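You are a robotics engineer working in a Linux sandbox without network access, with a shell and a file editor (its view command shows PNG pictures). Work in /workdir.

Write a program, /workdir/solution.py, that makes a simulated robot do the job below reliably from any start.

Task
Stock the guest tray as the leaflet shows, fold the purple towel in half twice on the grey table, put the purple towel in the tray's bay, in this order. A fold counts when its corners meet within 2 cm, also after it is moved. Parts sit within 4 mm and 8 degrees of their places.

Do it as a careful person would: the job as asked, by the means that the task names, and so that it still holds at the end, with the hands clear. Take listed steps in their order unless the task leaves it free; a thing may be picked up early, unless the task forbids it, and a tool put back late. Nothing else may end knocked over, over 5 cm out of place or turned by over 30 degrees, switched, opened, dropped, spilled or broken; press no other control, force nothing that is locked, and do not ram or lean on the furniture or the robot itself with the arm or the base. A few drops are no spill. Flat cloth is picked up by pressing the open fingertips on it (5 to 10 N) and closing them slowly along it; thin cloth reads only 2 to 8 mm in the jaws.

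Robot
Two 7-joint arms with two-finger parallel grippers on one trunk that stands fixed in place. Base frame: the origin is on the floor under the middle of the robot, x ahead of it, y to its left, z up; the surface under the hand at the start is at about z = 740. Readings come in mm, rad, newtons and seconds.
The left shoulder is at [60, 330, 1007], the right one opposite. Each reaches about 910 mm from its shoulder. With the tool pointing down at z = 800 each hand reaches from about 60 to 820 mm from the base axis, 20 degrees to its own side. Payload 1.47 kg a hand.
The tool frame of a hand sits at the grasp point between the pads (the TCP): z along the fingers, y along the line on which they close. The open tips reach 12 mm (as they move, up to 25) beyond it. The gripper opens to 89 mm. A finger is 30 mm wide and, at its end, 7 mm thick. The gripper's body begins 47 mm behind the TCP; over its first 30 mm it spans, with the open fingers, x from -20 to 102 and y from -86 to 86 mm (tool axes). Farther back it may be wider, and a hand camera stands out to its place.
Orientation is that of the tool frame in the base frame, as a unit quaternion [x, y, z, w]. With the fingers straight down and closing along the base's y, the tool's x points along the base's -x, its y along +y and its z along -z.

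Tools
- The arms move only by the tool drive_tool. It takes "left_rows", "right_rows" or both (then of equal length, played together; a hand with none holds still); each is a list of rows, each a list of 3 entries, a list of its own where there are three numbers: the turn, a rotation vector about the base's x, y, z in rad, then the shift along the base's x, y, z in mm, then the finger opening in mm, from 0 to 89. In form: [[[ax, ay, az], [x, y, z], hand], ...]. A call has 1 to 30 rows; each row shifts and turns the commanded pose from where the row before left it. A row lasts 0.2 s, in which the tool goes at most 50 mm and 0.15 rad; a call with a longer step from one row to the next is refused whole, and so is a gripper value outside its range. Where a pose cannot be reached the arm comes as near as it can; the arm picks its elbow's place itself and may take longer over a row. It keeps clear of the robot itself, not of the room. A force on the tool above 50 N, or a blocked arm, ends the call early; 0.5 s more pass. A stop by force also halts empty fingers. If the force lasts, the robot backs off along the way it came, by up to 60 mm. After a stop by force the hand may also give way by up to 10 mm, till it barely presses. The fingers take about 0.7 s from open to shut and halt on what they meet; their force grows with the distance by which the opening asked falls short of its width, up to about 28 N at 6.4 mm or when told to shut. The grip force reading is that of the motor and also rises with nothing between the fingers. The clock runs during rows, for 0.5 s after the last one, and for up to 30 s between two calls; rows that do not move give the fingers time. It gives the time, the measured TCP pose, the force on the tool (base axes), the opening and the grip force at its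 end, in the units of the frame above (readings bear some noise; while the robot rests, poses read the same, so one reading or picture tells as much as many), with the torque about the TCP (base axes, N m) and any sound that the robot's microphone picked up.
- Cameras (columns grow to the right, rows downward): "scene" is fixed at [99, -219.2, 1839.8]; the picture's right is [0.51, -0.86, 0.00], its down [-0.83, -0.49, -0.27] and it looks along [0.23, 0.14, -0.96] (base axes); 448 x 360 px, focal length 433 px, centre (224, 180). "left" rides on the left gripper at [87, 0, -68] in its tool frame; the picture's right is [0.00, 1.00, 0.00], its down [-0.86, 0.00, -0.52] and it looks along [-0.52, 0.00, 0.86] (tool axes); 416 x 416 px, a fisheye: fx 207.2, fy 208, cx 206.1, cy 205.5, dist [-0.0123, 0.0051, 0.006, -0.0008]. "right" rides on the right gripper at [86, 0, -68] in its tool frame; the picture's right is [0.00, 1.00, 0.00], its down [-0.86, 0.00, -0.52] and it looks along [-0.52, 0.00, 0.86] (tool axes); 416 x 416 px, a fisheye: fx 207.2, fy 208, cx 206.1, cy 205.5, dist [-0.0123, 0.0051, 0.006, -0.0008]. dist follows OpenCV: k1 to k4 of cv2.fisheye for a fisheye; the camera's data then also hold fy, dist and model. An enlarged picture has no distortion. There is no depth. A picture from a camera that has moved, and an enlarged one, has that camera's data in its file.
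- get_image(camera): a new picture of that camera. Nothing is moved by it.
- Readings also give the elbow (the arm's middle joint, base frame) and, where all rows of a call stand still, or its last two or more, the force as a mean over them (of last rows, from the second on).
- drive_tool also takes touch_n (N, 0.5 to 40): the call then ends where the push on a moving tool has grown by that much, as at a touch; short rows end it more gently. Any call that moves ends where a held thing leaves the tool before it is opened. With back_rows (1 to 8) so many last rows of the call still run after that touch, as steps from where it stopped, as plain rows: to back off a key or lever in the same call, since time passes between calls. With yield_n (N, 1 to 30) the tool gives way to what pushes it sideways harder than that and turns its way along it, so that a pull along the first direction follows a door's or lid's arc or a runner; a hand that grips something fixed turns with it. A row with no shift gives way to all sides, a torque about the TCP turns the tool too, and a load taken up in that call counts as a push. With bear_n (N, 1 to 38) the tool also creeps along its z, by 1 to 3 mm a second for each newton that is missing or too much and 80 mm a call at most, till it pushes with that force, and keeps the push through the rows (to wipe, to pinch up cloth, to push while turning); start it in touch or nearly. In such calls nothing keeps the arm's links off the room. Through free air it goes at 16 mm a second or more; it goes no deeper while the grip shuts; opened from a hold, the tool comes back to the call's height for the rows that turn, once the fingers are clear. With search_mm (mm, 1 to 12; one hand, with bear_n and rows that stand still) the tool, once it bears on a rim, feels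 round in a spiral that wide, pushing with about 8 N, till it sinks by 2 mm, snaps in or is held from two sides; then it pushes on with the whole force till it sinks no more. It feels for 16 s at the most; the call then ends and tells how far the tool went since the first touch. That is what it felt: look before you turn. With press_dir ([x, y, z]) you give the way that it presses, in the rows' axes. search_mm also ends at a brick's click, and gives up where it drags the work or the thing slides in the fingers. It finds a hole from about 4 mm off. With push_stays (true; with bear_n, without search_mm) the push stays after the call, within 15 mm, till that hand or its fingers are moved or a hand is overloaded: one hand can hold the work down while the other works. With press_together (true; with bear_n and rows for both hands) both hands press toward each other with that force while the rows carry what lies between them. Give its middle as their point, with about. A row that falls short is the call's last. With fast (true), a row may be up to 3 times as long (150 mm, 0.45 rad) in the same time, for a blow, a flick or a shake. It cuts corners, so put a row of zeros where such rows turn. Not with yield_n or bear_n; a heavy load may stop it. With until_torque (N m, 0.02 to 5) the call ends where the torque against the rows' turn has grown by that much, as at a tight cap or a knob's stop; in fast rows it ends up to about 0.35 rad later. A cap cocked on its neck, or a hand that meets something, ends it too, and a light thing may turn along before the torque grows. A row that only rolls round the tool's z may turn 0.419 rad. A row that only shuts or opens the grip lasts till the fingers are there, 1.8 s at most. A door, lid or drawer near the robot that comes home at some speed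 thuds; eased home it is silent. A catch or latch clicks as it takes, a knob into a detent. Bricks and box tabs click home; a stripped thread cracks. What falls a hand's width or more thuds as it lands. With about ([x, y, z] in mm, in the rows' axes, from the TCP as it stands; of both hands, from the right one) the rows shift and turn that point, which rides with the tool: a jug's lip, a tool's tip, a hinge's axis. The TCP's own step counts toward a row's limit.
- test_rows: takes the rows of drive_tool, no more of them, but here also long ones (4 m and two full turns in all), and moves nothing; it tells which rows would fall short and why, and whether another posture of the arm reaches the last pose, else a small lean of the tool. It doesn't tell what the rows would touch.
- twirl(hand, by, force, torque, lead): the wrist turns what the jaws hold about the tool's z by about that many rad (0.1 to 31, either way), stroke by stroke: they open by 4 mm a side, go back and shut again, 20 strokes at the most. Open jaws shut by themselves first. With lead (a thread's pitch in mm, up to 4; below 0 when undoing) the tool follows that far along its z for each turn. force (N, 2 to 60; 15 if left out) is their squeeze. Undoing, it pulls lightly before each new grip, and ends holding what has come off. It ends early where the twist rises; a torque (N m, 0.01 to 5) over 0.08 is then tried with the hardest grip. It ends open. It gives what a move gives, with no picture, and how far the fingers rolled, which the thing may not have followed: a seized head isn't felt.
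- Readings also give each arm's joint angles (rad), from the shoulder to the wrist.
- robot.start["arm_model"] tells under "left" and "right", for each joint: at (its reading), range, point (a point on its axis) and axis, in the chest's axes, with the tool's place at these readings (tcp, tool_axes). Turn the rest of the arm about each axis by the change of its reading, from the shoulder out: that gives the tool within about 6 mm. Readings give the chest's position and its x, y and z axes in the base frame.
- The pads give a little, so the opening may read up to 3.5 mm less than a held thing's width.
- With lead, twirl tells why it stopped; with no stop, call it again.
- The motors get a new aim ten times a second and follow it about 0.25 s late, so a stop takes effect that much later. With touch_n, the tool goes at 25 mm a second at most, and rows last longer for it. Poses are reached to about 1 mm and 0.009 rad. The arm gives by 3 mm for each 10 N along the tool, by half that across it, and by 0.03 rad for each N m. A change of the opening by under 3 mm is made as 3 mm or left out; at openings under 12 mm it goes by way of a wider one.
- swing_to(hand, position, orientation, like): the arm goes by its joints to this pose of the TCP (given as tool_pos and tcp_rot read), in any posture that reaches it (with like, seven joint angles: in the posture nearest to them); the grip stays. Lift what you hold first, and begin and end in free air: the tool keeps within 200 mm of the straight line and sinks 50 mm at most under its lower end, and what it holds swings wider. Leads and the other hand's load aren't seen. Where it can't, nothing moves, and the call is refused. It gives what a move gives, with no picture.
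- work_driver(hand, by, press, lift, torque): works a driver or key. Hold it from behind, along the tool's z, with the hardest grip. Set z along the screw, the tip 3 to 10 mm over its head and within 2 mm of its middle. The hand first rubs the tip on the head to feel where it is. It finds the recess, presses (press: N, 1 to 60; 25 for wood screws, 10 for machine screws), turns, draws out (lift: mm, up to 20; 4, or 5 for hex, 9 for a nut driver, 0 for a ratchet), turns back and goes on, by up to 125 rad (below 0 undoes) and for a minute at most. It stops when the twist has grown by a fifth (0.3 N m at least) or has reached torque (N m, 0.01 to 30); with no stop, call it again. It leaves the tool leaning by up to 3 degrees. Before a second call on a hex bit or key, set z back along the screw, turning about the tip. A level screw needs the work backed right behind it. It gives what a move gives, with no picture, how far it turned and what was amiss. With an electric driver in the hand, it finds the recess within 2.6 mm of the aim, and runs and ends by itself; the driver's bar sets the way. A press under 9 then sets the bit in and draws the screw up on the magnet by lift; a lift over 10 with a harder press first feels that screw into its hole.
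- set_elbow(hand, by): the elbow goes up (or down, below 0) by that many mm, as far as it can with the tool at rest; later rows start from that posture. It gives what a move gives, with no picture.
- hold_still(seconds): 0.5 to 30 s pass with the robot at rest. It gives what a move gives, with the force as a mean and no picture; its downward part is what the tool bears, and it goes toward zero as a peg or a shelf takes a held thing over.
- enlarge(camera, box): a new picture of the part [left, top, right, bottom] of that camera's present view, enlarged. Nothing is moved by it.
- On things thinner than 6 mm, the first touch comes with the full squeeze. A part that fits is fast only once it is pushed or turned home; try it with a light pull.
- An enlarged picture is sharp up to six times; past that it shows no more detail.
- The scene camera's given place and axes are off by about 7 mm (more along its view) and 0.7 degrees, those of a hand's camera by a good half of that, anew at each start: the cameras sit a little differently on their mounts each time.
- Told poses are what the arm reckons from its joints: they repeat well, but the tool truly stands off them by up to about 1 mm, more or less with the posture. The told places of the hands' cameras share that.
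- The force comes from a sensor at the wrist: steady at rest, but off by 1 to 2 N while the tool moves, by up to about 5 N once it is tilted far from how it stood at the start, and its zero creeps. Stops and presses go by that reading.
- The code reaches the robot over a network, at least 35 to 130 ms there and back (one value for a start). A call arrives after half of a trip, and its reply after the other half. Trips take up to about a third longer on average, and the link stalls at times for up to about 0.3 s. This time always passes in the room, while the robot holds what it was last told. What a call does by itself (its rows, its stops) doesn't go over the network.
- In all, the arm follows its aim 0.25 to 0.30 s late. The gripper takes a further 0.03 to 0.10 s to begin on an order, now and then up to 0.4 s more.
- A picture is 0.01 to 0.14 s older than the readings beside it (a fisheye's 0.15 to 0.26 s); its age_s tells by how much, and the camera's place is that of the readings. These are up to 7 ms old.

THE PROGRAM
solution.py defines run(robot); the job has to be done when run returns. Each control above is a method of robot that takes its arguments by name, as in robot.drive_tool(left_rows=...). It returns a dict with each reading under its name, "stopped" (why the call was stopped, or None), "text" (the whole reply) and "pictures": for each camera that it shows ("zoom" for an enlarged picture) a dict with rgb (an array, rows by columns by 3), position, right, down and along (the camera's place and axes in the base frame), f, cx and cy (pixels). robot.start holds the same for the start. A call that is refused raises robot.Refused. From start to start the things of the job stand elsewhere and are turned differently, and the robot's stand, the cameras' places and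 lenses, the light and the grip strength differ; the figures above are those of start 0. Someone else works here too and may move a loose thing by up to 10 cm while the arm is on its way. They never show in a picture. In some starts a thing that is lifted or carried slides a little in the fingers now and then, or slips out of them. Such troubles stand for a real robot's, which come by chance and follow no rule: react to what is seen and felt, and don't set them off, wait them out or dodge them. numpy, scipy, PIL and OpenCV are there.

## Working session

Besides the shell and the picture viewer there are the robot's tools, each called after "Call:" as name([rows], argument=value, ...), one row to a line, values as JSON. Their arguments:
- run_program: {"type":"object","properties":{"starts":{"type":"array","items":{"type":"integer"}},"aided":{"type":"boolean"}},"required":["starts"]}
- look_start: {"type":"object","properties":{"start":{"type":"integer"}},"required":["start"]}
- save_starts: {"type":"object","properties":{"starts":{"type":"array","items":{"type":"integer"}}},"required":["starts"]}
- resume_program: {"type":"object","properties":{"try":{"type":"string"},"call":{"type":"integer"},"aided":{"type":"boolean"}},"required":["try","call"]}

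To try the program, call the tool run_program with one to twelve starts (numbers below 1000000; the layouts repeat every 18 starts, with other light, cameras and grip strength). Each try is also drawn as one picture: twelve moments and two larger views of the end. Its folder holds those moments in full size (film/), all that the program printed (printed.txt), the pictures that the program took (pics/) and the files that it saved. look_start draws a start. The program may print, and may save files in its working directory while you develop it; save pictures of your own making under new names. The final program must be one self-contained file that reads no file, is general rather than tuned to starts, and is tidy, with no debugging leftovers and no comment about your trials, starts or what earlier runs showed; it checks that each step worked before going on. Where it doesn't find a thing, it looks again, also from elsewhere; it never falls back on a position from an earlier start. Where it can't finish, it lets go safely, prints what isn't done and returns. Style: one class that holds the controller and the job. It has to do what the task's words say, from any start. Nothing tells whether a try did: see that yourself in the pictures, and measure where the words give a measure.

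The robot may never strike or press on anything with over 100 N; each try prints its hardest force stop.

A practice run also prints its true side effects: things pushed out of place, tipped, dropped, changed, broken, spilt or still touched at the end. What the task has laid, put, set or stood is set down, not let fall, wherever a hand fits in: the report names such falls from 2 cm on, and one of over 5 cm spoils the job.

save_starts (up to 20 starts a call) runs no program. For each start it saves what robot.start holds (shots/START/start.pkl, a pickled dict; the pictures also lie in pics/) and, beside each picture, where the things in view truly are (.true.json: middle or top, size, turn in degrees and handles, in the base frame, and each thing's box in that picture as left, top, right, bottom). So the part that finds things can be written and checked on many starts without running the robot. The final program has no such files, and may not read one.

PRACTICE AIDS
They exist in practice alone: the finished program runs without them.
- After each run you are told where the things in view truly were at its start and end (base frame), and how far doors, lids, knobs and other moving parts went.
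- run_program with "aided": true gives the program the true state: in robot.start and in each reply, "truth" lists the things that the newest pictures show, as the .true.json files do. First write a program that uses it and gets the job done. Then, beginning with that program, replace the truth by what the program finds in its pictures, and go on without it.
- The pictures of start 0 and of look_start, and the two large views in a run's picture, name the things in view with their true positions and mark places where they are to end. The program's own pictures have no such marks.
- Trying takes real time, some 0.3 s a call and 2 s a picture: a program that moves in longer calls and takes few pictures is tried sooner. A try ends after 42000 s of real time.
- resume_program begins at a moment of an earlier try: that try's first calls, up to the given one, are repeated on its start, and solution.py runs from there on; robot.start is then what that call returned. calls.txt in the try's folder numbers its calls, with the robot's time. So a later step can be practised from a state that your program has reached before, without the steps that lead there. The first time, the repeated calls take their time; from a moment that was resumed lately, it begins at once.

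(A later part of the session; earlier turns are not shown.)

```bash
cd /workdir && ls && wc -l src/*.py && cat build.sh && grep -n "COLOURS" -r src | head -20
```

```text
__pycache__
b1.py
b2.py
b3.py
build.sh
cv.sh
dev
exp1.py
last.sh
last1.sh
lg.sh
mk.py
mont.py
pics
runs
sb.py
shots
show.sh
sm.py
solution.py
src
src_v1
src_v10
src_v11
src_v12
src_v13
src_v14
src_v15
src_v16
src_v17
src_v18
src_v2
src_v3
src_v4
src_v5
src_v6
src_v7
src_v8
src_v9
src_wip
start0
v
vw.sh
x1.py
  147 src/a_geometry.py
   75 src/b_models.py
  202 src/c_vision.py
  337 src/d_find.py
  292 src/d_plan.py
   86 src/e_cloth.py
  684 src/f_job.py
 1823 total
#!/bin/bash
# build.sh [extra files]: joins the sources (and dev extras) into solution.py
cd /workdir; cat src/[a-f]_*.py "$@" > solution.py; python3 -m py_compile solution.py && wc -l solution.py
src/d_find.py:6:        hue, tolerance, saturation = COLOURS[name]
src/d_find.py:11:        if "washed " + name in COLOURS:
src/d_find.py:92:    if colour in COLOURS:
src/d_find.py:144:    share = colour_share(thing, thing.name, views, others) if thing.name in COLOURS else 1
src/b_models.py:32:COLOURS = {"yellow": (89, 10, 0.45), "pink": (16, 22, 0.2), "green": (136, 20, 0.25), "mug": (-90, 22, 0.1),
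```

```bash
cd /workdir && cat src/c_vision.py
```

```text
# ------------------------------------------------------------------------------------------ vision

# How far the shift and the turn of a free thing, and of one that rests level, may be from a guess.
FREE_DOUBT = (9, 9, 5, 0.1, 0.1, 0.3)
LEVEL_DOUBT = (9, 9, 0.01, 1e-4, 1e-4, 0.3)
# How far edges are looked for, round by round, when the guess is a close one.
SHORT_REACHES = (3, 2, 1.2, 1)


def eye_pose(view):
    return view.tool @ view.camera.correction @ view.mount


def project(view, points):
    """Pixel places of points; those behind the camera land far outside the picture."""
    x, y, z = np.moveaxis(inward(eye_pose(view), points), -1, 0)
    if view.fisheye is None:
        scale = 1 / np.maximum(z, 1e-3)
    else:
        off = np.hypot(x, y) + 1e-9
        angle = np.minimum(np.arctan2(off, z), 1.6)
        square, (k1, k2, k3, k4) = angle * angle, view.fisheye
        scale = angle * (1 + square * (k1 + square * (k2 + square * (k3 + square * k4)))) / off
    return np.stack([x * scale, y * scale], -1) * view.focal + view.centre


def sample(image, pixels):
    places = np.clip(pixels - 0.5, -9, 999).astype(np.float32)
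    return cv2.remap(image, places, None, cv2.INTER_LINEAR)


def make_view(picture, camera, tool, opening):
    """A picture with its camera, in Lab colours, and the part of it that shows the room."""
    axes = Rotation.from_matrix(np.array([picture[name] for name in ("right", "down", "along")]).T).as_matrix()
    view = SimpleNamespace(mount=inverse(tool) @ frame(picture["position"], axes), camera=camera, tool=tool,
                           focal=np.array([picture["f"], picture.get("fy", picture["f"])]),
                           centre=np.array([picture["cx"], picture["cy"]]),
                           fisheye=np.array(picture["dist"]) if picture.get("model") else None)
    rgb = cv2.GaussianBlur(np.asarray(picture["rgb"], np.float32), (0, 0), 0.7)
    rows, columns = np.indices(rgb.shape[:2])
    room = np.ones(rgb.shape[:2], np.uint8)
    if view.fisheye is not None:
        room[np.hypot(columns - view.centre[0], rows - view.centre[1]) > 1.07 * view.focal[0]] = 0
        room[rows > view.centre[1] + 0.6 * view.focal[1]] = 0
    for solid in (block((-60, 38), (-52, 52), (-48, -46)), *gripper_blocks(opening)[4:]):
        corners = solid[:3] + box_corners(solid[3:6] + 1)
        pixels = np.clip(project(view, outward(tool, corners)), -9999, 9999)
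        cv2.fillConvexPoly(room, cv2.convexHull(pixels.astype(np.int32)), 0)
    view.room = cv2.erode(room, np.ones((5, 5), np.uint8), borderValue=0).astype(np.float32)
    if camera.grey is None:
        camera.grey = table_grey(view, rgb)
    view.lab = cv2.cvtColor(np.clip(rgb * (0.4125 / camera.grey), 0, 1), cv2.COLOR_RGB2Lab)
    view.exposed = ((view.lab[..., 0] > 5) & (rgb.max(2) < 240)).astype(np.float32)
    view.bright = (view.lab[..., 0] > 34) & (rgb.min(2) < 248)
    view.colours = {}
    return view


def table_grey(view, rgb):
    """The colour of the grey table in a wide picture: the least reddish of its bright, pale colours."""
    pixels = project(view, ground_grid(eye_pose(view)[:2, 3], 260, 5, TABLE))
    colours = sample(rgb, pixels)[sample(view.room, pixels) > 0.5]
    bright = colours[colours.sum(1) > 0.8 * np.median(colours.sum(1))]
    pale = bright[np.ptp(bright, axis=1) < 0.5 * bright.max(1)]
    redness = pale[:, 0] / pale[:, 1]
    grey = pale[redness < 1.04 * np.percentile(redness, 10)]
    return np.median(grey[grey.sum(1) >= np.percentile(grey.sum(1), 35)], 0).astype(np.float32)


def ground_grid(middle, reach, cell, z):
    """A level grid of points; x grows with the column and y with the row."""
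    x, y = np.meshgrid(*(at + np.arange(-far, far + cell / 2, cell) for at, far in zip(middle, np.ones(2) * reach)))
    return np.stack([x, y, np.full_like(x, z, float)], -1)


def outline(shape, eye):
    """Points and directions of the edges that a shape shows to an eye in its own frame."""
    loops = [line for line in shape.lines if eye[2] > line[0, 2] + 5 or not shape.hulls]
    if eye[2] < 0 and shape.underside:
        loops = list(shape.underside)
    for hull in shape.hulls:
        rays = hull - eye
        ahead = unit(rays.mean(0))
        right = unit(np.cross(ahead, [0.31, 0.55, 0.13]))
        flat = rays @ np.c_[right, np.cross(ahead, right)] / np.maximum(rays @ ahead, 1)[:, None]
        loops.append(hull[cv2.convexHull(flat.astype(np.float32), returnPoints=False)[:, 0]])
    points, directions = zip(*(along(loop, shape.spacing) for loop in loops))
    return np.concatenate(points), np.concatenate(directions)


def in_sight(view, points, thing, others):
    """Which points on a thing are hidden neither by the gripper, nor by itself or others."""
    seen = sample(view.room, project(view, points)[None])[0] > 0.5
    eye = eye_pose(view)[:3, 3]
    rays = points[:, None] + unit(eye - points)[:, None] * np.r_[2.5, 5, 8:130:7][:, None]
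    for other in [thing] + [other for other in others if other is not thing]:
        local = inward(other.pose, rays[seen])
        near = (np.abs(local) < other.shape.half + 3).all(-1)
        hidden = np.zeros(near.shape, bool)
        hidden[near] = distance(other.shape.blocks, local[near]) < (-0.7 if other is thing else other.shape.halo)
        seen[seen] = ~hidden.any(1)
    return seen


def match_edges(view, thing, others, reach):
    """For each visible point of a thing's outline, the likeliest edge within reach in a picture.

    Gives the points, the growth of their image offset per mm, that offset and the edge's clearness.
    """
    points, directions = outline(thing.shape, inward(thing.pose, eye_pose(view)[:3, 3]))
    points, directions = outward(thing.pose, points), directions @ thing.pose[:3, :3].T
    seen = in_sight(view, points, thing, others)
    if seen.sum() < 8:
        return None
    points, directions = points[seen], directions[seen]
    pixels = project(view, points)
    slopes = project(view, points[:, None] + np.eye(3)) - pixels[:, None]
    tangents = unit(np.einsum("ni,nij->nj", directions, slopes))
    normals = tangents[:, ::-1] * [-1, 1]
    growth = np.einsum("nij,nj->ni", slopes, normals)
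    span = max(2.0, reach * np.median(np.linalg.norm(growth, axis=1)))
    steps = np.arange(-np.ceil(span) - 2, np.ceil(span) + 3)
    strips = [sample(view.lab, (pixels + side * tangents)[:, None] + normals[:, None] * steps[:, None])
              for side in (-1.5, 0, 1.5)]
    across = np.linalg.norm(np.gradient(sum(strips) / 3, axis=1), axis=2)
    lengthwise = np.linalg.norm(strips[2] - strips[0], axis=2) / 3
    before, middle, after = across[:, :-2], across[:, 1:-1], across[:, 2:]
    strength = np.maximum(middle - 1.5 * lengthwise[:, 1:-1], 0) ** 2
    clearness = strength / (strength + 0.8 ** 2) * ((middle >= before) & (middle > after))
    best = np.argmax(clearness * middle ** 0.3 * np.exp(-2 * (steps[1:-1] / span) ** 2), axis=1)
    before, middle, after, clearness = (v[np.arange(len(best)), best] for v in (before, middle, after, clearness))
    offset = steps[1:-1][best] + np.clip((after - before) / (2 * (2 * middle - before - after) + 1e-6), -1, 1)
    return points, growth, offset, clearness


def fit(things, views, others=(), reaches=(5, 3, 2, 1.2, 1), doubt=FREE_DOUBT, axes=np.eye(3), camera=None):
    """Move things until their outlines lie on the edges in the views, and rate each by its support.

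    doubt tells how far shift and turn, in the given axes, may depart from the first guess. With a
    camera, the place of that camera on its hand is found too.
    """
    size = 6 * len(things) + 6
    stiffness = np.diag(1 / np.r_[np.tile(doubt, len(things)), np.ones(6)] ** 2)
    frames = np.kron(np.eye(size // 3), axes)
    stiffness = frames @ stiffness @ frames.T
    if camera:
        stiffness[-6:, -6:] = camera.stiffness
    gone = np.zeros(size)
    for reach in reaches:
        equations, offsets, weights, spans = [], [], [], []
        for index, thing in enumerate(things):
            support = count = 0
            for view in views:
                matches = match_edges(view, thing, others, reach)
                if matches is None:
                    continue
                points, growth, offset, clearness = matches
                scale = np.linalg.norm(growth, axis=1)
                noise = np.hypot(0.4, 0.2 * scale)
                rows = np.zeros((len(points), size))
                rows[:, 6 * index:6 * index + 6] = np.c_[growth, np.cross(points - thing.pose[:3, 3], growth)]
                if view.camera is camera:
                    local = growth @ view.tool[:3, :3]
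                    rows[:, -6:] = -np.c_[local, np.cross(inward(view.tool, points), local)]
                equations.append(rows / noise[:, None])
                offsets.append(offset / noise)
                weights.append(clearness / 6)
                spans.append(np.maximum(1, reach * scale / noise / 3))
                support += np.sum(clearness * np.exp(-(offset / noise / 2.5) ** 2))
                count += len(points)
            thing.support, thing.seen = support / (count + 15), count
        if not equations:
            return None
        equations, offsets, weights, spans = map(np.concatenate, (equations, offsets, weights, spans))
        step = np.zeros(size)
        for tighten in (2, 1, 1, 1):
            weighted = equations.T * (weights / (1 + ((equations @ step - offsets) / spans / tighten) ** 2))
            firmness = weighted @ equations + stiffness
            step = np.linalg.solve(firmness, weighted @ offsets - stiffness @ gone)
        gone += step
        for thing, move in zip(things, step.reshape(-1, 6)):
            thing.pose = frame(thing.pose[:3, 3] + move[:3], turn(move[3:]) @ thing.pose[:3, :3])
        if camera:
            camera.correction = frame(step[-6:-3], turn(step[-3:])) @ camera.correction
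    return firmness[-6:, -6:]


def calibrate_on_fingers(views):
    """Find a camera's place from its open fingers, which alone stay dark in all its wide pictures."""
    view = SimpleNamespace(**vars(views[0]))
    camera = view.camera
    lightness = np.minimum(np.max([each.lab[..., 0] for each in views], 0), 30)
    view.lab, view.room = np.dstack([lightness] * 3), np.ones_like(view.room)
    fingers = make_thing("fingers", view.tool)
    camera.stiffness = np.diag(1 / np.array([6, 4, 6, 0.002, 0.002, 0.003]) ** 2)
    firmness = fit([fingers], [view], reaches=(14, 10, 7, 5, 3, 2, 1), doubt=[1e-4] * 3 + [1e-6] * 3, camera=camera)
    if fingers.support > 0.35:
        camera.stiffness = 4 * firmness
    else:
        camera.correction = np.eye(4)
```

```bash
cd /workdir && cat src/a_geometry.py src/b_models.py
```

```text
"""Stock the guest tray, fold the purple towel twice and lay it in the tray's bay.

Lengths are in mm and angles in rad. A pose is a 4x4 matrix. Everything is found with the hand
cameras, by fitting the outlines of simple solid models to the edges in their pictures.
"""
from contextlib import suppress
from functools import lru_cache
from itertools import permutations, product
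from types import SimpleNamespace

import cv2
import numpy as np
from scipy import fft, ndimage
from scipy.spatial.transform import Rotation

TABLE = 740.0
UP = np.array([0.0, 0.0, 1.0])
HANDS = ("left", "right")


# ---------------------------------------------------------------------------------------- geometry

def unit(vector):
    vector = np.asarray(vector, float)
    return vector / (np.linalg.norm(vector, axis=-1, keepdims=True) + 1e-12)


def wrap(angle):
    return (angle + np.pi) % (2 * np.pi) - np.pi


def heading(vector):
    return np.arctan2(vector[1], vector[0])


def turn(vector):
    return Rotation.from_rotvec(vector).as_matrix()


def turn_between(first, second):
    """The rotation vector, in base axes, that takes one pose's orientation to another's."""
    return Rotation.from_matrix(second[:3, :3] @ first[:3, :3].T).as_rotvec()


def close_to(first, second, slack):
    """Whether two poses agree within a distance, and within the turn that moves a point 80 mm off as far."""
    shift, angle = np.linalg.norm([(first - second)[:3, 3], turn_between(first, second)], axis=1)
    return shift < slack and angle < slack / 80


def arc_between(first, second):
    """The shortest rotation vector that takes one direction to another."""
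    axis = np.cross(first, second)
    return unit(axis) * np.arctan2(np.linalg.norm(axis), first @ second)


def frame(position=(0, 0, 0), rotation=np.eye(3)):
    pose = np.eye(4)
    pose[:3, :3], pose[:3, 3] = rotation, position
    return pose


def shifted(pose, shift):
    return frame(pose[:3, 3] + shift, pose[:3, :3])


def inverse(pose):
    return frame(-pose[:3, 3] @ pose[:3, :3], pose[:3, :3].T)


def outward(pose, points):
    """Points given in a pose's frame, as seen from outside it."""
    return np.asarray(points) @ pose[:3, :3].T + pose[:3, 3]


def inward(pose, points):
    return (np.asarray(points) - pose[:3, 3]) @ pose[:3, :3]


def block(x, y, z, radius=0):
    """An upright box with rounded corners, from its spans: middle, half sizes and radius."""
    spans = np.array([x, y, z], float)
    return np.r_[spans.mean(1), np.ptp(spans, axis=1) / 2, radius]


def box_corners(half):
    return np.array(list(product((-1, 1), repeat=3))) * half


def distance(blocks, points):
    """Signed distance from points to the nearest of some blocks."""
    out = np.abs(points[..., None, :] - blocks[:, :3]) - blocks[:, 3:6]
    radius = blocks[:, 6]
    x, y, z = out[..., 0] + radius, out[..., 1] + radius, out[..., 2]
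    side = np.hypot(np.maximum(x, 0), np.maximum(y, 0)) + np.minimum(np.maximum(x, y), 0) - radius
    return (np.hypot(np.maximum(side, 0), np.maximum(z, 0)) + np.minimum(np.maximum(side, z), 0)).min(-1)


def rim(length, width, z, radius=0, x=0, y=0):
    """The corners of a level rectangle with rounded corners."""
    angles = np.linspace(0, np.pi / 2, 7 if radius else 1)
    points = []
    for quarter, (sx, sy) in enumerate(((1, 1), (-1, 1), (-1, -1), (1, -1))):
        for angle in angles + quarter * np.pi / 2:
            points.append([x + sx * (length / 2 - radius) + radius * np.cos(angle),
                           y + sy * (width / 2 - radius) + radius * np.sin(angle), z])
    return np.array(points)


def circle(radius, z, x=0, y=0):
    return rim(2 * radius, 2 * radius, z, radius, x, y)


def along(corners, spacing):
    """Evenly spaced points on a closed polygon, and its direction at each."""
    steps = np.roll(corners, -1, 0) - corners
    lengths = np.linalg.norm(steps, axis=1)
    ends = np.cumsum(lengths)
    places = np.arange(spacing / 2, ends[-1], spacing)
    side = np.searchsorted(ends, places)
    directions = unit(steps[side])
    return corners[side] + directions * (places - ends[side] + lengths[side])[:, None], directions


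def surface_points(blocks, spacing):
    points = []
    for solid in blocks:
        for z in np.linspace(-solid[5], solid[5], int(2 * solid[5] / spacing) + 2):
            points.append(along(rim(*2 * solid[3:5], solid[2] + z, solid[6], *solid[:2]), spacing / 2)[0])
    return np.concatenate(points)


def fingertip(opening):
    """How far the fingertips reach beyond the TCP."""
    return float(np.interp(opening, [0, 15, 28, 44, 56, 70, 89], [24.6, 25.2, 25.1, 23.7, 22, 18.8, 12.5]))


def gripper_blocks(opening):
    """The gripper, its camera and the wrist, in the tool frame."""
    tip, gap = fingertip(opening), opening / 2
    blocks = [block((-20, 37), (-52, 52), (-150, -47), 15), block((30, 102), (-26, 26), (-112, -47)),
              block((-53, -30), (-25, 25), (-115, -75)), block((-52, 52), (-52, 52), (-290, -140), 50)]
    for side in (-1, 1):
        for wide, thick, near, far in ((15, 8, 0, 10), (15, 12, 10, 30), (16, 20, 30, 40), (19, 30, 40, 52),
                                       (19, 41, 52, 85)):
            blocks.append(block((-wide, wide), (side * gap, side * (gap + thick)), (tip - far, tip - near)))
    return np.array(blocks)


# ------------------------------------------------------------------------------------------ models

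def make_shape(blocks, hulls=(), lines=(), underside=(), spacing=3.0, halo=1.5):
    """Blocks give the bulk, hulls the silhouette, lines the edges that show from above and underside the others."""
    blocks = np.array(blocks)
    return SimpleNamespace(blocks=blocks, hulls=[np.concatenate(hull) for hull in hulls], lines=list(lines),
                           underside=list(underside), half=(np.abs(blocks[:, :3]) + blocks[:, 3:6]).max(0),
                           spacing=spacing, halo=halo)


def make_thing(name, pose):
    return SimpleNamespace(name=name, shape=SHAPES[name], pose=pose, support=0.0, seen=0, rating=0.0)


BOTTLES = ("yellow", "pink", "green")
FLAT = ("dish", "rack", "soap")
ROUND = (*BOTTLES, "mug")
PARTS = (*FLAT, *ROUND)
GROUNDS = ("board", "towel", "tray")
# Ratings above which a thing is taken to be there, and above which there is no need to look further.
SURE, PLAIN = 0.3, 0.48
RINGS = ((87.5, 101.9), (123.1, 61.8), (51.9, 61.8))
SEATS = {"dish": (87.5, -85.7, 28), "rack": (87.5, -85.7, 26.5), "soap": (87.5, -85.7, 45), "mug": (87.5, -5.4, 48)}
BAY = (-54.5, 0, 7)
# The turns by which a flat part that is dropped may come to rest on another face.
FLIP = frame(rotation=turn([np.pi, 0, 0]))
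FALLS = {"dish": [FLIP], "rack": [FLIP], "soap": [frame(rotation=turn(np.pi / 2 * axis)) for axis in np.eye(3)[:2]]}
SLATS = (-30, -10, 10, 30)
# Hue, its tolerance (both in degrees) and the least saturation, in Lab colours with the table as grey.
COLOURS = {"yellow": (89, 10, 0.45), "pink": (16, 22, 0.2), "green": (136, 20, 0.25), "mug": (-90, 22, 0.1),
           "soap": (69, 8, 0.39), "board": (70, 12, 0.18), "towel": (-48, 16, 0.22), "cream": (70, 60, 0.032),
           "washed pink": (0, 22, 0.06), "washed yellow": (103, 13, 0.36)}
TRAY_BLOCKS = [block((-145, 145), (-125, 125), (0, 7)), block((30, 145), (-125, 125), (0, 24.5)),
               block((-145, -139), (-125, 125), (0, 24.5)), block((-145, 30), (119, 125), (0, 24.5)),
               block((-145, 30), (-125, -119), (0, 24.5))]
DECK_LINES = [circle(26.7, 24.6, 87.5, -5.4), rim(90.5, 60.3, 25, 0, 87.5, -85.7), rim(115, 173, 25, 0, 87.5, 38.3),
              *(circle(radius, 25.25, *ring) for ring in RINGS for radius in (20.7, 15.5))]
SHAPES = {
    "fingers": make_shape(
        [block((0, 1), (0, 1), (-99, -98))], spacing=1.5,
        hulls=[[rim(28.8, 6.5, 11.7, 0, -1.1, 49.05 * side), rim(28.8, 9, -12, 0, -1.1, 50.3 * side)]
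               for side in (-1, 1)]),
    "tray": make_shape(TRAY_BLOCKS, [[rim(290, 250, 1), rim(290, 250, 24.5)]], DECK_LINES, halo=-1),
    "deck": make_shape(TRAY_BLOCKS, lines=DECK_LINES),
    "board": make_shape([block((-150, 150), (-85, 85), (0, 9))], lines=[rim(300, 170, 9)], spacing=6.0, halo=-1),
    "leaflet": make_shape([block((0.5 * z - 3, 200), (-250, 250), (z, z + 30)) for z in range(0, 270, 30)]),
    "walls": make_shape([block((-900, 900), span, (0, 900)) for span in ((15, 500), (-1950, -1470))]),
    "towel": make_shape([block((-173, 173), (-123, 123), (0, 4))], halo=-9),
    "bundle": make_shape([block((-68, 68), (-50, 50), (-50, 50))]),
    "dish": make_shape(
        [block((-42.5, 42.5), (-28, 28), (-9, -6), 8)]
        + [block((-37, 37), (25.4 * side, 28 * side), (-9, 9)) for side in (-1, 1)]
        + [block((39.9 * side, 42.5 * side), (-23, 23), (-9, 9)) for side in (-1, 1)],
        hulls=[[rim(85, 56, 8.6, 8), rim(84, 55, -8, 8)]], lines=[rim(85, 56, 8.6, 8), rim(79.8, 50.8, 9, 6)]),
    "hollow": make_shape([block((-42.5, 42.5), (-28, 28), (-9, -6))], lines=[rim(79.8, 50.8, 9, 6)]),
    "rack": make_shape(
        [block((x - 5, x + 5), (-22, 22), (0, 4.5)) for x in SLATS]
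        + [block((-35, 35), (y - 4, y + 4), (-4.5, 0)) for y in (-15, 15)],
        lines=[rim(9.6, 43.8, 4.5, x=x) for x in SLATS],
        underside=[rim(9.6, 43.8, 0, x=x) for x in SLATS] + [rim(69.6, 7.8, -4.5, y=y) for y in (-15, 15)]),
    "soap": make_shape(
        [block((-31, 31), (-20, 20), (-7, 7), 8), block((-25, 25), (-14, 14), (-13, 13), 3)],
        hulls=[[rim(45.5 + 17 * np.cos(a), 23.5 + 17 * np.cos(a), side * (5 + 8.25 * np.sin(a)), 0.1 + 8.5 * np.cos(a))
                for a in np.linspace(0, np.pi / 2, 5) for side in (-1, 1)]]),
    "mug": make_shape(
        [block((-28.3, 28.3), (-28.3, 28.3), (20, 41), 28.3), block((-25, 25), (-25, 25), (-41, 20), 25)],
        hulls=[[circle(28.6, 41), circle(25, -41)]], lines=[circle(28.6, 41), circle(25.5, 41)]),
    **dict.fromkeys(BOTTLES, make_shape(
        [block((-14, 14), (-14, 14), (-41, 22), 14), block((-10, 10), (-10, 10), (22, 41), 10)],
        hulls=[[circle(13, -41), circle(14, -38), circle(14, 21), circle(10.4, 26)],
               [circle(10.3, 27), circle(10.3, 40.6)]],
        lines=[circle(10.3, 40.6)], spacing=2.0)),
}
```

```bash
cd /workdir && cat src/d_find.py
```

```text
def colour_map(view, name):
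    """How much each pixel has the colour of a thing, from 0 to 1."""
    if name not in view.colours:
        hue, tolerance, saturation = COLOURS[name]
        light, a, b = np.moveaxis(view.lab, -1, 0)
        off = np.abs(wrap(np.arctan2(b, a) - np.radians(hue))) / np.radians(tolerance)
        vivid = np.hypot(a, b) / (light + 16) / saturation
        share = np.clip(2.5 - 2 * off, 0, 1) * np.clip(5 * vivid - 4.5, 0, 1) * (light > 4)
        if "washed " + name in COLOURS:
            share = np.maximum(share, colour_map(view, "washed " + name) * view.bright)
        view.colours[name] = share.astype(np.float32)
    return view.colours[name]


def mosaic(views, name, ground):
    """How much the points of a grid have the colour of a thing, as a mean over views."""
    total, count = 0, 0.2
    for view in views:
        pixels = project(view, ground)
        room = sample(view.room, pixels)
        total, count = total + room * sample(colour_map(view, name), pixels), count + room
    return total / count


def peaks(scores, count, apart):
    """Layer, row and column of the best few separate maxima in a stack of score maps."""
    best, found = scores.max(0), []
    for _ in range(count):
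        row, column = np.unravel_index(best.argmax(), best.shape)
        found.append((scores[:, row, column].argmax(), row, column))
        best[max(row - apart, 0):row + apart + 1, max(column - apart, 0):column + apart + 1] = -9
    return found


def spectra(stencils, shape):
    """Fourier transforms that slide centred stencils over a map of some shape."""
    half = stencils.shape[1] // 2
    padded = np.zeros((len(stencils), *(fft.next_fast_len(side + half + 1) for side in shape)), np.complex64)
    padded[:, :2 * half + 1, :2 * half + 1] = stencils
    return fft.fft2(np.roll(padded, (-half, -half), (1, 2))).conj()


def slide(transforms, field):
    spectrum = fft.fft2(field.astype(np.complex64), transforms.shape[1:])
    return np.array([fft.ifft2(spectrum * each)[:len(field), :field.shape[1]].real for each in transforms])


def outline_scores(points, directions, views, ground, yaws):
    """How well a level outline, at each yaw and place of a grid, meets edges that run its way."""
    cell = ground[0, 1, 0] - ground[0, 0, 0]
    size = int(np.linalg.norm(points[:, :2], axis=1).max() / cell) + 2
    stencils = np.zeros((len(yaws), 2 * size + 1, 2 * size + 1), np.complex64)
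    for stencil, spin in zip(stencils, np.exp(1j * yaws)):
        places = (points[:, 0] + 1j * points[:, 1]) * spin / cell + size * (1 + 1j)
        normals = 1j * (directions[:, 0] + 1j * directions[:, 1]) * spin
        np.add.at(stencil, (np.rint(places.imag).astype(int), np.rint(places.real).astype(int)), normals ** 2)
    transforms = spectra(stencils / len(points), ground.shape[:2])
    scores, cover = np.zeros((len(yaws), *ground.shape[:2]), np.float32), 0.7
    for view in views:
        pixels = project(view, ground)
        weight = sample(view.room, pixels) * np.clip(2.2 * unit(eye_pose(view)[:3, 3] - ground)[..., 2] - 0.9, 0, 1)
        down, across = np.gradient(sample(view.lab, pixels), axis=(0, 1))
        field = ((across + 1j * down) ** 2).sum(2)
        field = ndimage.gaussian_filter(field / (np.abs(field) + 1.2 ** 2) * weight, 0.7)
        for score, match in zip(scores, slide(transforms, field)):
            score += 0.25 * match + 0.75 * cv2.dilate(match, np.ones((5, 5), np.uint8))
        cover = cover + ndimage.uniform_filter(weight, size)
    return scores / cover.astype(np.float32)


def beside(thing, points, margin):
    """Which points lie off the ground that a level thing covers."""
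    return (np.abs(inward(thing.pose, points)) > thing.shape.half + margin)[..., :2].any(-1)


def outline_guesses(name, views, zone, others, side=1):
    """Level poses within a zone at which the outline of a flat thing's upper or lower side shows."""
    shape = SHAPES[name]
    points, directions = outline(shape, UP * 5000 * side)
    top = 5 if name == "soap" else points[:, 2].max()
    middle = (points.max(0) + points.min(0)) * [0.5, 0.5, 0] + UP * top
    large = name in ("tray", "board")
    yaws = np.radians(np.arange(0, 360 if name == "tray" else 180, 3 if large else 6))
    ground = ground_grid(*zone, 3 if large else 2, TABLE + top)
    if not large:
        heights = ground_height(ground.reshape(-1, 3), others).reshape(ground.shape[:2])
        ground[..., 2] += shape.half[2] + np.maximum(heights - TABLE, 7)
    scores = outline_scores(points - middle, directions, views, ground, yaws)
    colour = "board" if name == "rack" else name
    if colour in COLOURS:
        scores *= 0.2 + ndimage.uniform_filter(mosaic(views, colour, ground), int(shape.half[1] / 2))
    for thing in others:
        if thing.name == "leaflet":
            scores *= inward(thing.pose, ground)[..., 0] < -12
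        elif thing.name == "tray" and large:
            scores *= beside(thing, ground, 10)
        elif thing.name in PARTS and not large:
            scores[:, (np.abs(inward(thing.pose, ground)) < thing.shape.half + 8).all(-1)] *= 0.6
    return [frame(ground[row, column], turn(UP * yaws[layer])) @ frame(-middle)
            for layer, row, column in peaks(scores, 3 if large else 6, 10)]


def colour_guesses(name, views, zone):
    """Standing and lying poses within a zone that would fill a round thing with its colour."""
    radius = SHAPES[name].half[0]
    standing = np.mean([mosaic(views, name, ground_grid(*zone, 2, TABLE + z)) for z in (25, 45, 65, 85)], 0)
    ground = ground_grid(*zone, 2, TABLE + 4 + radius)
    flat = mosaic(views, name, ground)
    guesses = [frame([*ground[row, column, :2], TABLE + 48])
               for _, row, column in peaks(cv2.GaussianBlur(standing, (0, 0), radius / 4)[None], 2, 12)
               if standing[row, column] > 0.1]
    yaws = np.radians(np.arange(0, 180, 7.5))
    stencils = np.array([(np.abs(ground_grid((0, 0), 50, 2, 0) @ turn(UP * yaw)) < [41, radius, 1]).all(2)
                         for yaw in yaws])
    scores = slide(spectra(stencils / stencils.sum((1, 2), keepdims=True), flat.shape), flat)
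    for layer, row, column in peaks(scores, 2, 25):
        if scores[layer, row, column] > 0.1:
            guesses += [frame(ground[row, column], turn(UP * yaws[layer]) @ turn([0, way * np.pi / 2, 0]))
                        for way in (-1, 1)]
    return guesses


def colour_share(thing, colour, views, others):
    """The share of a thing's visible outside that has a colour, glare and deep shade left aside."""
    hits = count = 0
    for view in views:
        points, _ = outline(thing.shape, inward(thing.pose, eye_pose(view)[:3, 3]))
        points = outward(thing.pose, points)
        points = points[in_sight(view, points, thing, others)]
        if len(points):
            inside = project(view, 0.75 * points + 0.25 * thing.pose[:3, 3])[None]
            hits += sample(colour_map(view, colour) * view.exposed, inside).sum()
            count += sample(view.exposed, inside).sum()
    return (hits + 2) / (count + 5)


def rating(thing, views, others):
    """How well a fitted thing agrees with the views; above SURE it is taken to be there."""
    depth = ground_height(thing.pose[None, :3, 3], others)[0] - thing.pose[2, 3] + thing.shape.half[2]
    if thing.name in FLAT and depth > 12:
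        return 0.0
    share = colour_share(thing, thing.name, views, others) if thing.name in COLOURS else 1
    if thing.name == "dish":
        share = 1 - colour_share(thing, "board", views, others)
    return thing.support * min(1, share / 0.6)


def refit(name, pose, views, others, reaches=(7, 5, 3, 2, 1.2), **options):
    """A thing fitted to the views from a first guess, with its rating."""
    thing, others = make_thing(name, pose), [other for other in others if other.name != name]
    options.setdefault("doubt", FREE_DOUBT if name in PARTS else LEVEL_DOUBT)
    fit([thing], views, others, reaches, **options)
    thing.rating = rating(thing, views, others)
    return thing


def refit_expected(name, pose, views, others, departures, **options):
    """Like refit, for a part that is expected close to a pose but may have made one of some departures."""
    expected = refit(name, pose, views, others, SHORT_REACHES, **options)
    departed = best_of(refit(name, departure @ pose, views, others, **options) for departure in departures)
    return departed if departed.rating > 1.12 * expected.rating else expected


def refit_held(name, pose, views, others, tool):
    """Like refit, for a part in the jaws, which may have slid down or tipped between them but can't have risen."""
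    options = dict(doubt=(5, 0.6, 5, 0.02, 0.2, 0.02), axes=tool[:3, :3])
    slides = [tool @ frame(UP * down, turn([0, pitch, 0])) @ inverse(tool)
              for down, pitch in ((0, 0), (7, 0), (3, 0.2), (3, -0.2), (15, 0)) if down < GRIP_DEPTH.get(name, 20)]
    thing = refit_expected(name, pose, views, others, slides, **options)
    across, _, down = (thing.pose - pose)[:3, 3] @ tool[:3, :3]
    if name in FLAT and (down < -3 or abs(across) > 7):
        return refit(name, pose, views, others, SHORT_REACHES, **options)
    return thing


def ground_height(points, things):
    """The height of the table, with the board, towel or tray on it, under each of some points."""
    heights = np.full(len(points), TABLE)
    for ground in (thing for thing in things if thing.name in GROUNDS):
        blocks = ground.shape.blocks
        over = (np.abs(inward(ground.pose, points)[:, None] - blocks[:, :3]) < blocks[:, 3:6])[..., :2].all(2)
        heights += (over * (blocks[:, 2] + blocks[:, 5])).max(1)
    return heights


def levelled(name, pose, others):
    """The nearest pose in which a part rests level on the ground under its middle, or in its seat."""
    if name == "soap" and pose[2, 2] < -0.7:
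        pose = pose @ FLIP
    half, upmost = SHAPES[name].half, np.abs(pose[2, :3]).argmax()
    if name in ROUND and abs(pose[2, 2]) < 0.7:
        tilt, height = arc_between(pose[:3, 2], unit(pose[:3, 2] * [1, 1, 0])), half[0] - 3 * (name == "mug")
    else:
        tilt, height = arc_between(pose[:3, upmost], UP * np.sign(pose[2, upmost])), half[upmost]
    height += ground_height(pose[None, :3, 3], others)[0]
    for tray in (thing for thing in others if thing.name == "tray" and name in FLAT):
        if np.linalg.norm((inward(tray.pose, pose[:3, 3]) - SEATS[name])[:2]) < 7:
            height = TABLE + SEATS[name][2]
    return frame([*pose[:2, 3], height], turn(tilt) @ pose[:3, :3])


def refit_resting(name, pose, views, others):
    """Like refit, but a part is tried both level and leaning, as it does over the board's edge."""
    # The rack also looks much the same one slat further on.
    steps = (0, -20, 20) if name == "rack" else (0,)
    tries = [refit(name, pose @ frame([step, 0, 0]), views, others) for step in steps]
    level = levelled(name, best_of(tries).pose, others)
    if name in FLAT:
        tries += [refit(name, level @ frame(rotation=turn(lean)), views, others)
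                  for lean in ([0.22, 0, 0], [-0.22, 0, 0], [0, 0.22, 0], [0, -0.22, 0])]
    best = best_of(tries)
    resting = refit(name, level, views, others, doubt=LEVEL_DOUBT)
    if resting.rating > 0.88 * best.rating:
        return resting
    points = outward(best.pose, surface_points(best.shape.blocks, 8))
    sunk = (ground_height(points, [other for other in others if other.name != "tray"]) - points[:, 2]).max()
    best.pose = shifted(best.pose, UP * np.clip(sunk - 1, 0, 4))
    return best


def overturned(thing):
    return thing.name in FLAT and thing.pose[2, 2] < 0.7


def refit_fallen(name, pose, views, others):
    """Like refit_resting, but a flat part is also tried on the other faces that it may have landed on."""
    tries = [refit_resting(name, pose, views, others)]
    for fall in FALLS.get(name, ()):
        fallen = refit_resting(name, levelled(name, tries[0].pose @ fall, others), views, others)
        tries += [fallen, refit(name, fallen.pose @ inverse(fall), views, others)]
    # The dish has the same silhouette either way up; only its hollow tells.
    upright = max(tries, key=lambda thing: thing.rating - overturned(thing))
    weight = 1.1 - 1.5 * refit("hollow", upright.pose, views, others, (1,)).rating if name == "dish" else 0.85
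    return max(tries, key=lambda thing: thing.rating * (weight if overturned(thing) else 1))


def best_of(things):
    return max(things, key=lambda thing: thing.rating)


def find(name, views, zone, others, hints=()):
    """A thing as found within a zone (middle and reach) or at one of some likely poses; see its rating."""
    if name in ROUND:
        guesses = [levelled(name, guess, others) for guess in colour_guesses(name, views, zone)]
    else:
        guesses = outline_guesses(name, views, zone, others)
    # A part that has gone astray may lie on another face.
    if hints and name == "rack":
        guesses += outline_guesses(name, views, zone, others, -1)
    if hints and name == "soap":
        guesses += [levelled(name, guess @ fall, others) for guess in guesses for fall in FALLS[name]]
    found = [refit(name, guess, views, others) for guess in guesses] or [make_thing(name, frame([*zone[0], TABLE]))]
    best = refit_resting(name, best_of(found).pose, views, others) if name in PARTS else best_of(found)
    return best_of([best, *(refit(name, hint, views, others) for hint in hints)])


def find_seats(tray, views):
    """Where the leaflet puts each part, in the tray's frame; a bottle goes into the ring of its colour."""
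    def agreement(rings):
        return sum(mosaic(views, name, outward(tray.pose, circle(18, 25, *ring))[None]).mean()
                   for name, ring in zip(BOTTLES, rings))
    rings = max(permutations(RINGS), key=agreement)
    places = {**SEATS, **{name: (*ring, 48) for name, ring in zip(BOTTLES, rings)}}
    return {name: frame(place) for name, place in places.items()}


def find_leaflet(views, tray):
    """The leaflet, from where its cream and brown paper begins behind the other things."""
    ground, yaws = ground_grid((660, -100), (140, 520), 4, TABLE + 2), np.radians(np.arange(-20, 21, 2.0))
    paper = np.maximum(mosaic(views, "cream", ground), mosaic(views, "board", ground)) * beside(tray, ground, 30)
    x, y, _ = np.moveaxis(np.array([ground_grid((0, 0), 272, 4, 0) @ turn(UP * yaw) for yaw in yaws]), -1, 0)
    stencils = 2.0 * ((x > 2) & (x < 40) & (np.abs(y) < 210)) - ((np.abs(x) < 40) & (np.abs(y) < 250))
    layer, row, column = peaks(slide(spectra(stencils, paper.shape), paper), 1, 1)[0]
    return make_thing("leaflet", frame([*ground[row, column, :2], TABLE], turn(UP * yaws[layer])))


def find_walls(views):
    """The walls beside the table, from where its grey gives way to cream on the left."""
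    ground, surplus = ground_grid((500, 580), (160, 180), 4, TABLE), 0
    for view in views:
        pixels = project(view, ground)
        surplus = surplus + sample(view.room * (colour_map(view, "cream") * view.exposed - 0.6), pixels).sum(1)
    return make_thing("walls", frame([500, ground[np.cumsum(surplus).argmin(), 0, 1], TABLE]))


def find_brink(views):
    """The x of the table's near edge, where the dark floor gives way to it."""
    ground = ground_grid((260, -100), (120, 400), 2, TABLE)
    total, count = 0, 0.1
    for view in views:
        pixels = project(view, ground)
        room = sample(view.room, pixels)
        total, count = total + room * sample(view.lab[..., 0], pixels), count + room
    light = np.median(total / count, 0)
    rise = np.diff(light[:-10]).argmax()
    return ground[0, rise + (light[rise:] > 0.9 * light[rise + 8]).argmax(), 0]


def find_towel(views, height):
    """The towel with its size and corners (near left, near right, far right, far left), or None."""
    ground = ground_grid((450, -100), (300, 600), 2, TABLE + height)
    purple = cv2.morphologyEx((mosaic(views, "towel", ground) > 0.5).astype(np.uint8), cv2.MORPH_OPEN, np.ones((3, 3)))
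    joined = cv2.morphologyEx(purple, cv2.MORPH_CLOSE, np.ones((23, 23)))
    borders, _ = cv2.findContours(joined, cv2.RETR_EXTERNAL, cv2.CHAIN_APPROX_NONE)
    border = max(borders, key=cv2.contourArea, default=None)
    if border is None or cv2.contourArea(border) < 800:
        return None
    points = ground[border[:, 0, 1], border[:, 0, 0]]
    yaw = wrap(4 * np.radians(cv2.minAreaRect(border)[2])) / 4
    axes = frame(rotation=turn(UP * yaw))
    local, corners = inward(axes, points), []
    for diagonal in np.array([[-1, 1, 0], [-1, -1, 0], [1, -1, 0], [1, 1, 0]]):
        corner = local[(local @ diagonal).argmax()].copy()
        inside = (corner - local) * diagonal
        for axis in (0, 1):
            edge = (inside[:, axis] < 12) & (np.abs(inside[:, 1 - axis] - 32) < 20)
            corner[axis] = local[edge, axis].mean() if edge.any() else corner[axis]
        corners.append(corner - 1.5 * diagonal)
    corners = outward(axes, corners)
    ahead = corners[2] + corners[3] - corners[0] - corners[1]
    towel = make_thing("towel", frame([*corners.mean(0)[:2], TABLE], turn(UP * heading(ahead))))
    towel.corners, towel.size = corners, np.ptp(inward(towel.pose, points), axis=0)[:2] - 4
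    return towel


def towel_misfit(towel, views, height):
    """How long a stretch shows ground just inside the towel's known border, or purple just outside it."""
    diagonals = np.sign(inward(towel.pose, towel.corners))[:, :2] @ towel.pose[:3, :2].T
    inner, outer = (along(towel.corners * [1, 1, 0] + margin * diagonals, 4)[0] + UP * TABLE for margin in (-12, 12))
    stretch = 0
    for view in views:
        bare, purple = view.room * (colour_map(view, "towel") < 0.3), view.room * (colour_map(view, "towel") > 0.7)
        stretch += 4 * sample(bare, project(view, inner + UP * height / 3)[None]).sum()
        stretch += 4 * sample(purple, project(view, outer + [[UP * 0], [UP * height]])).min(0).sum()
    return stretch
```

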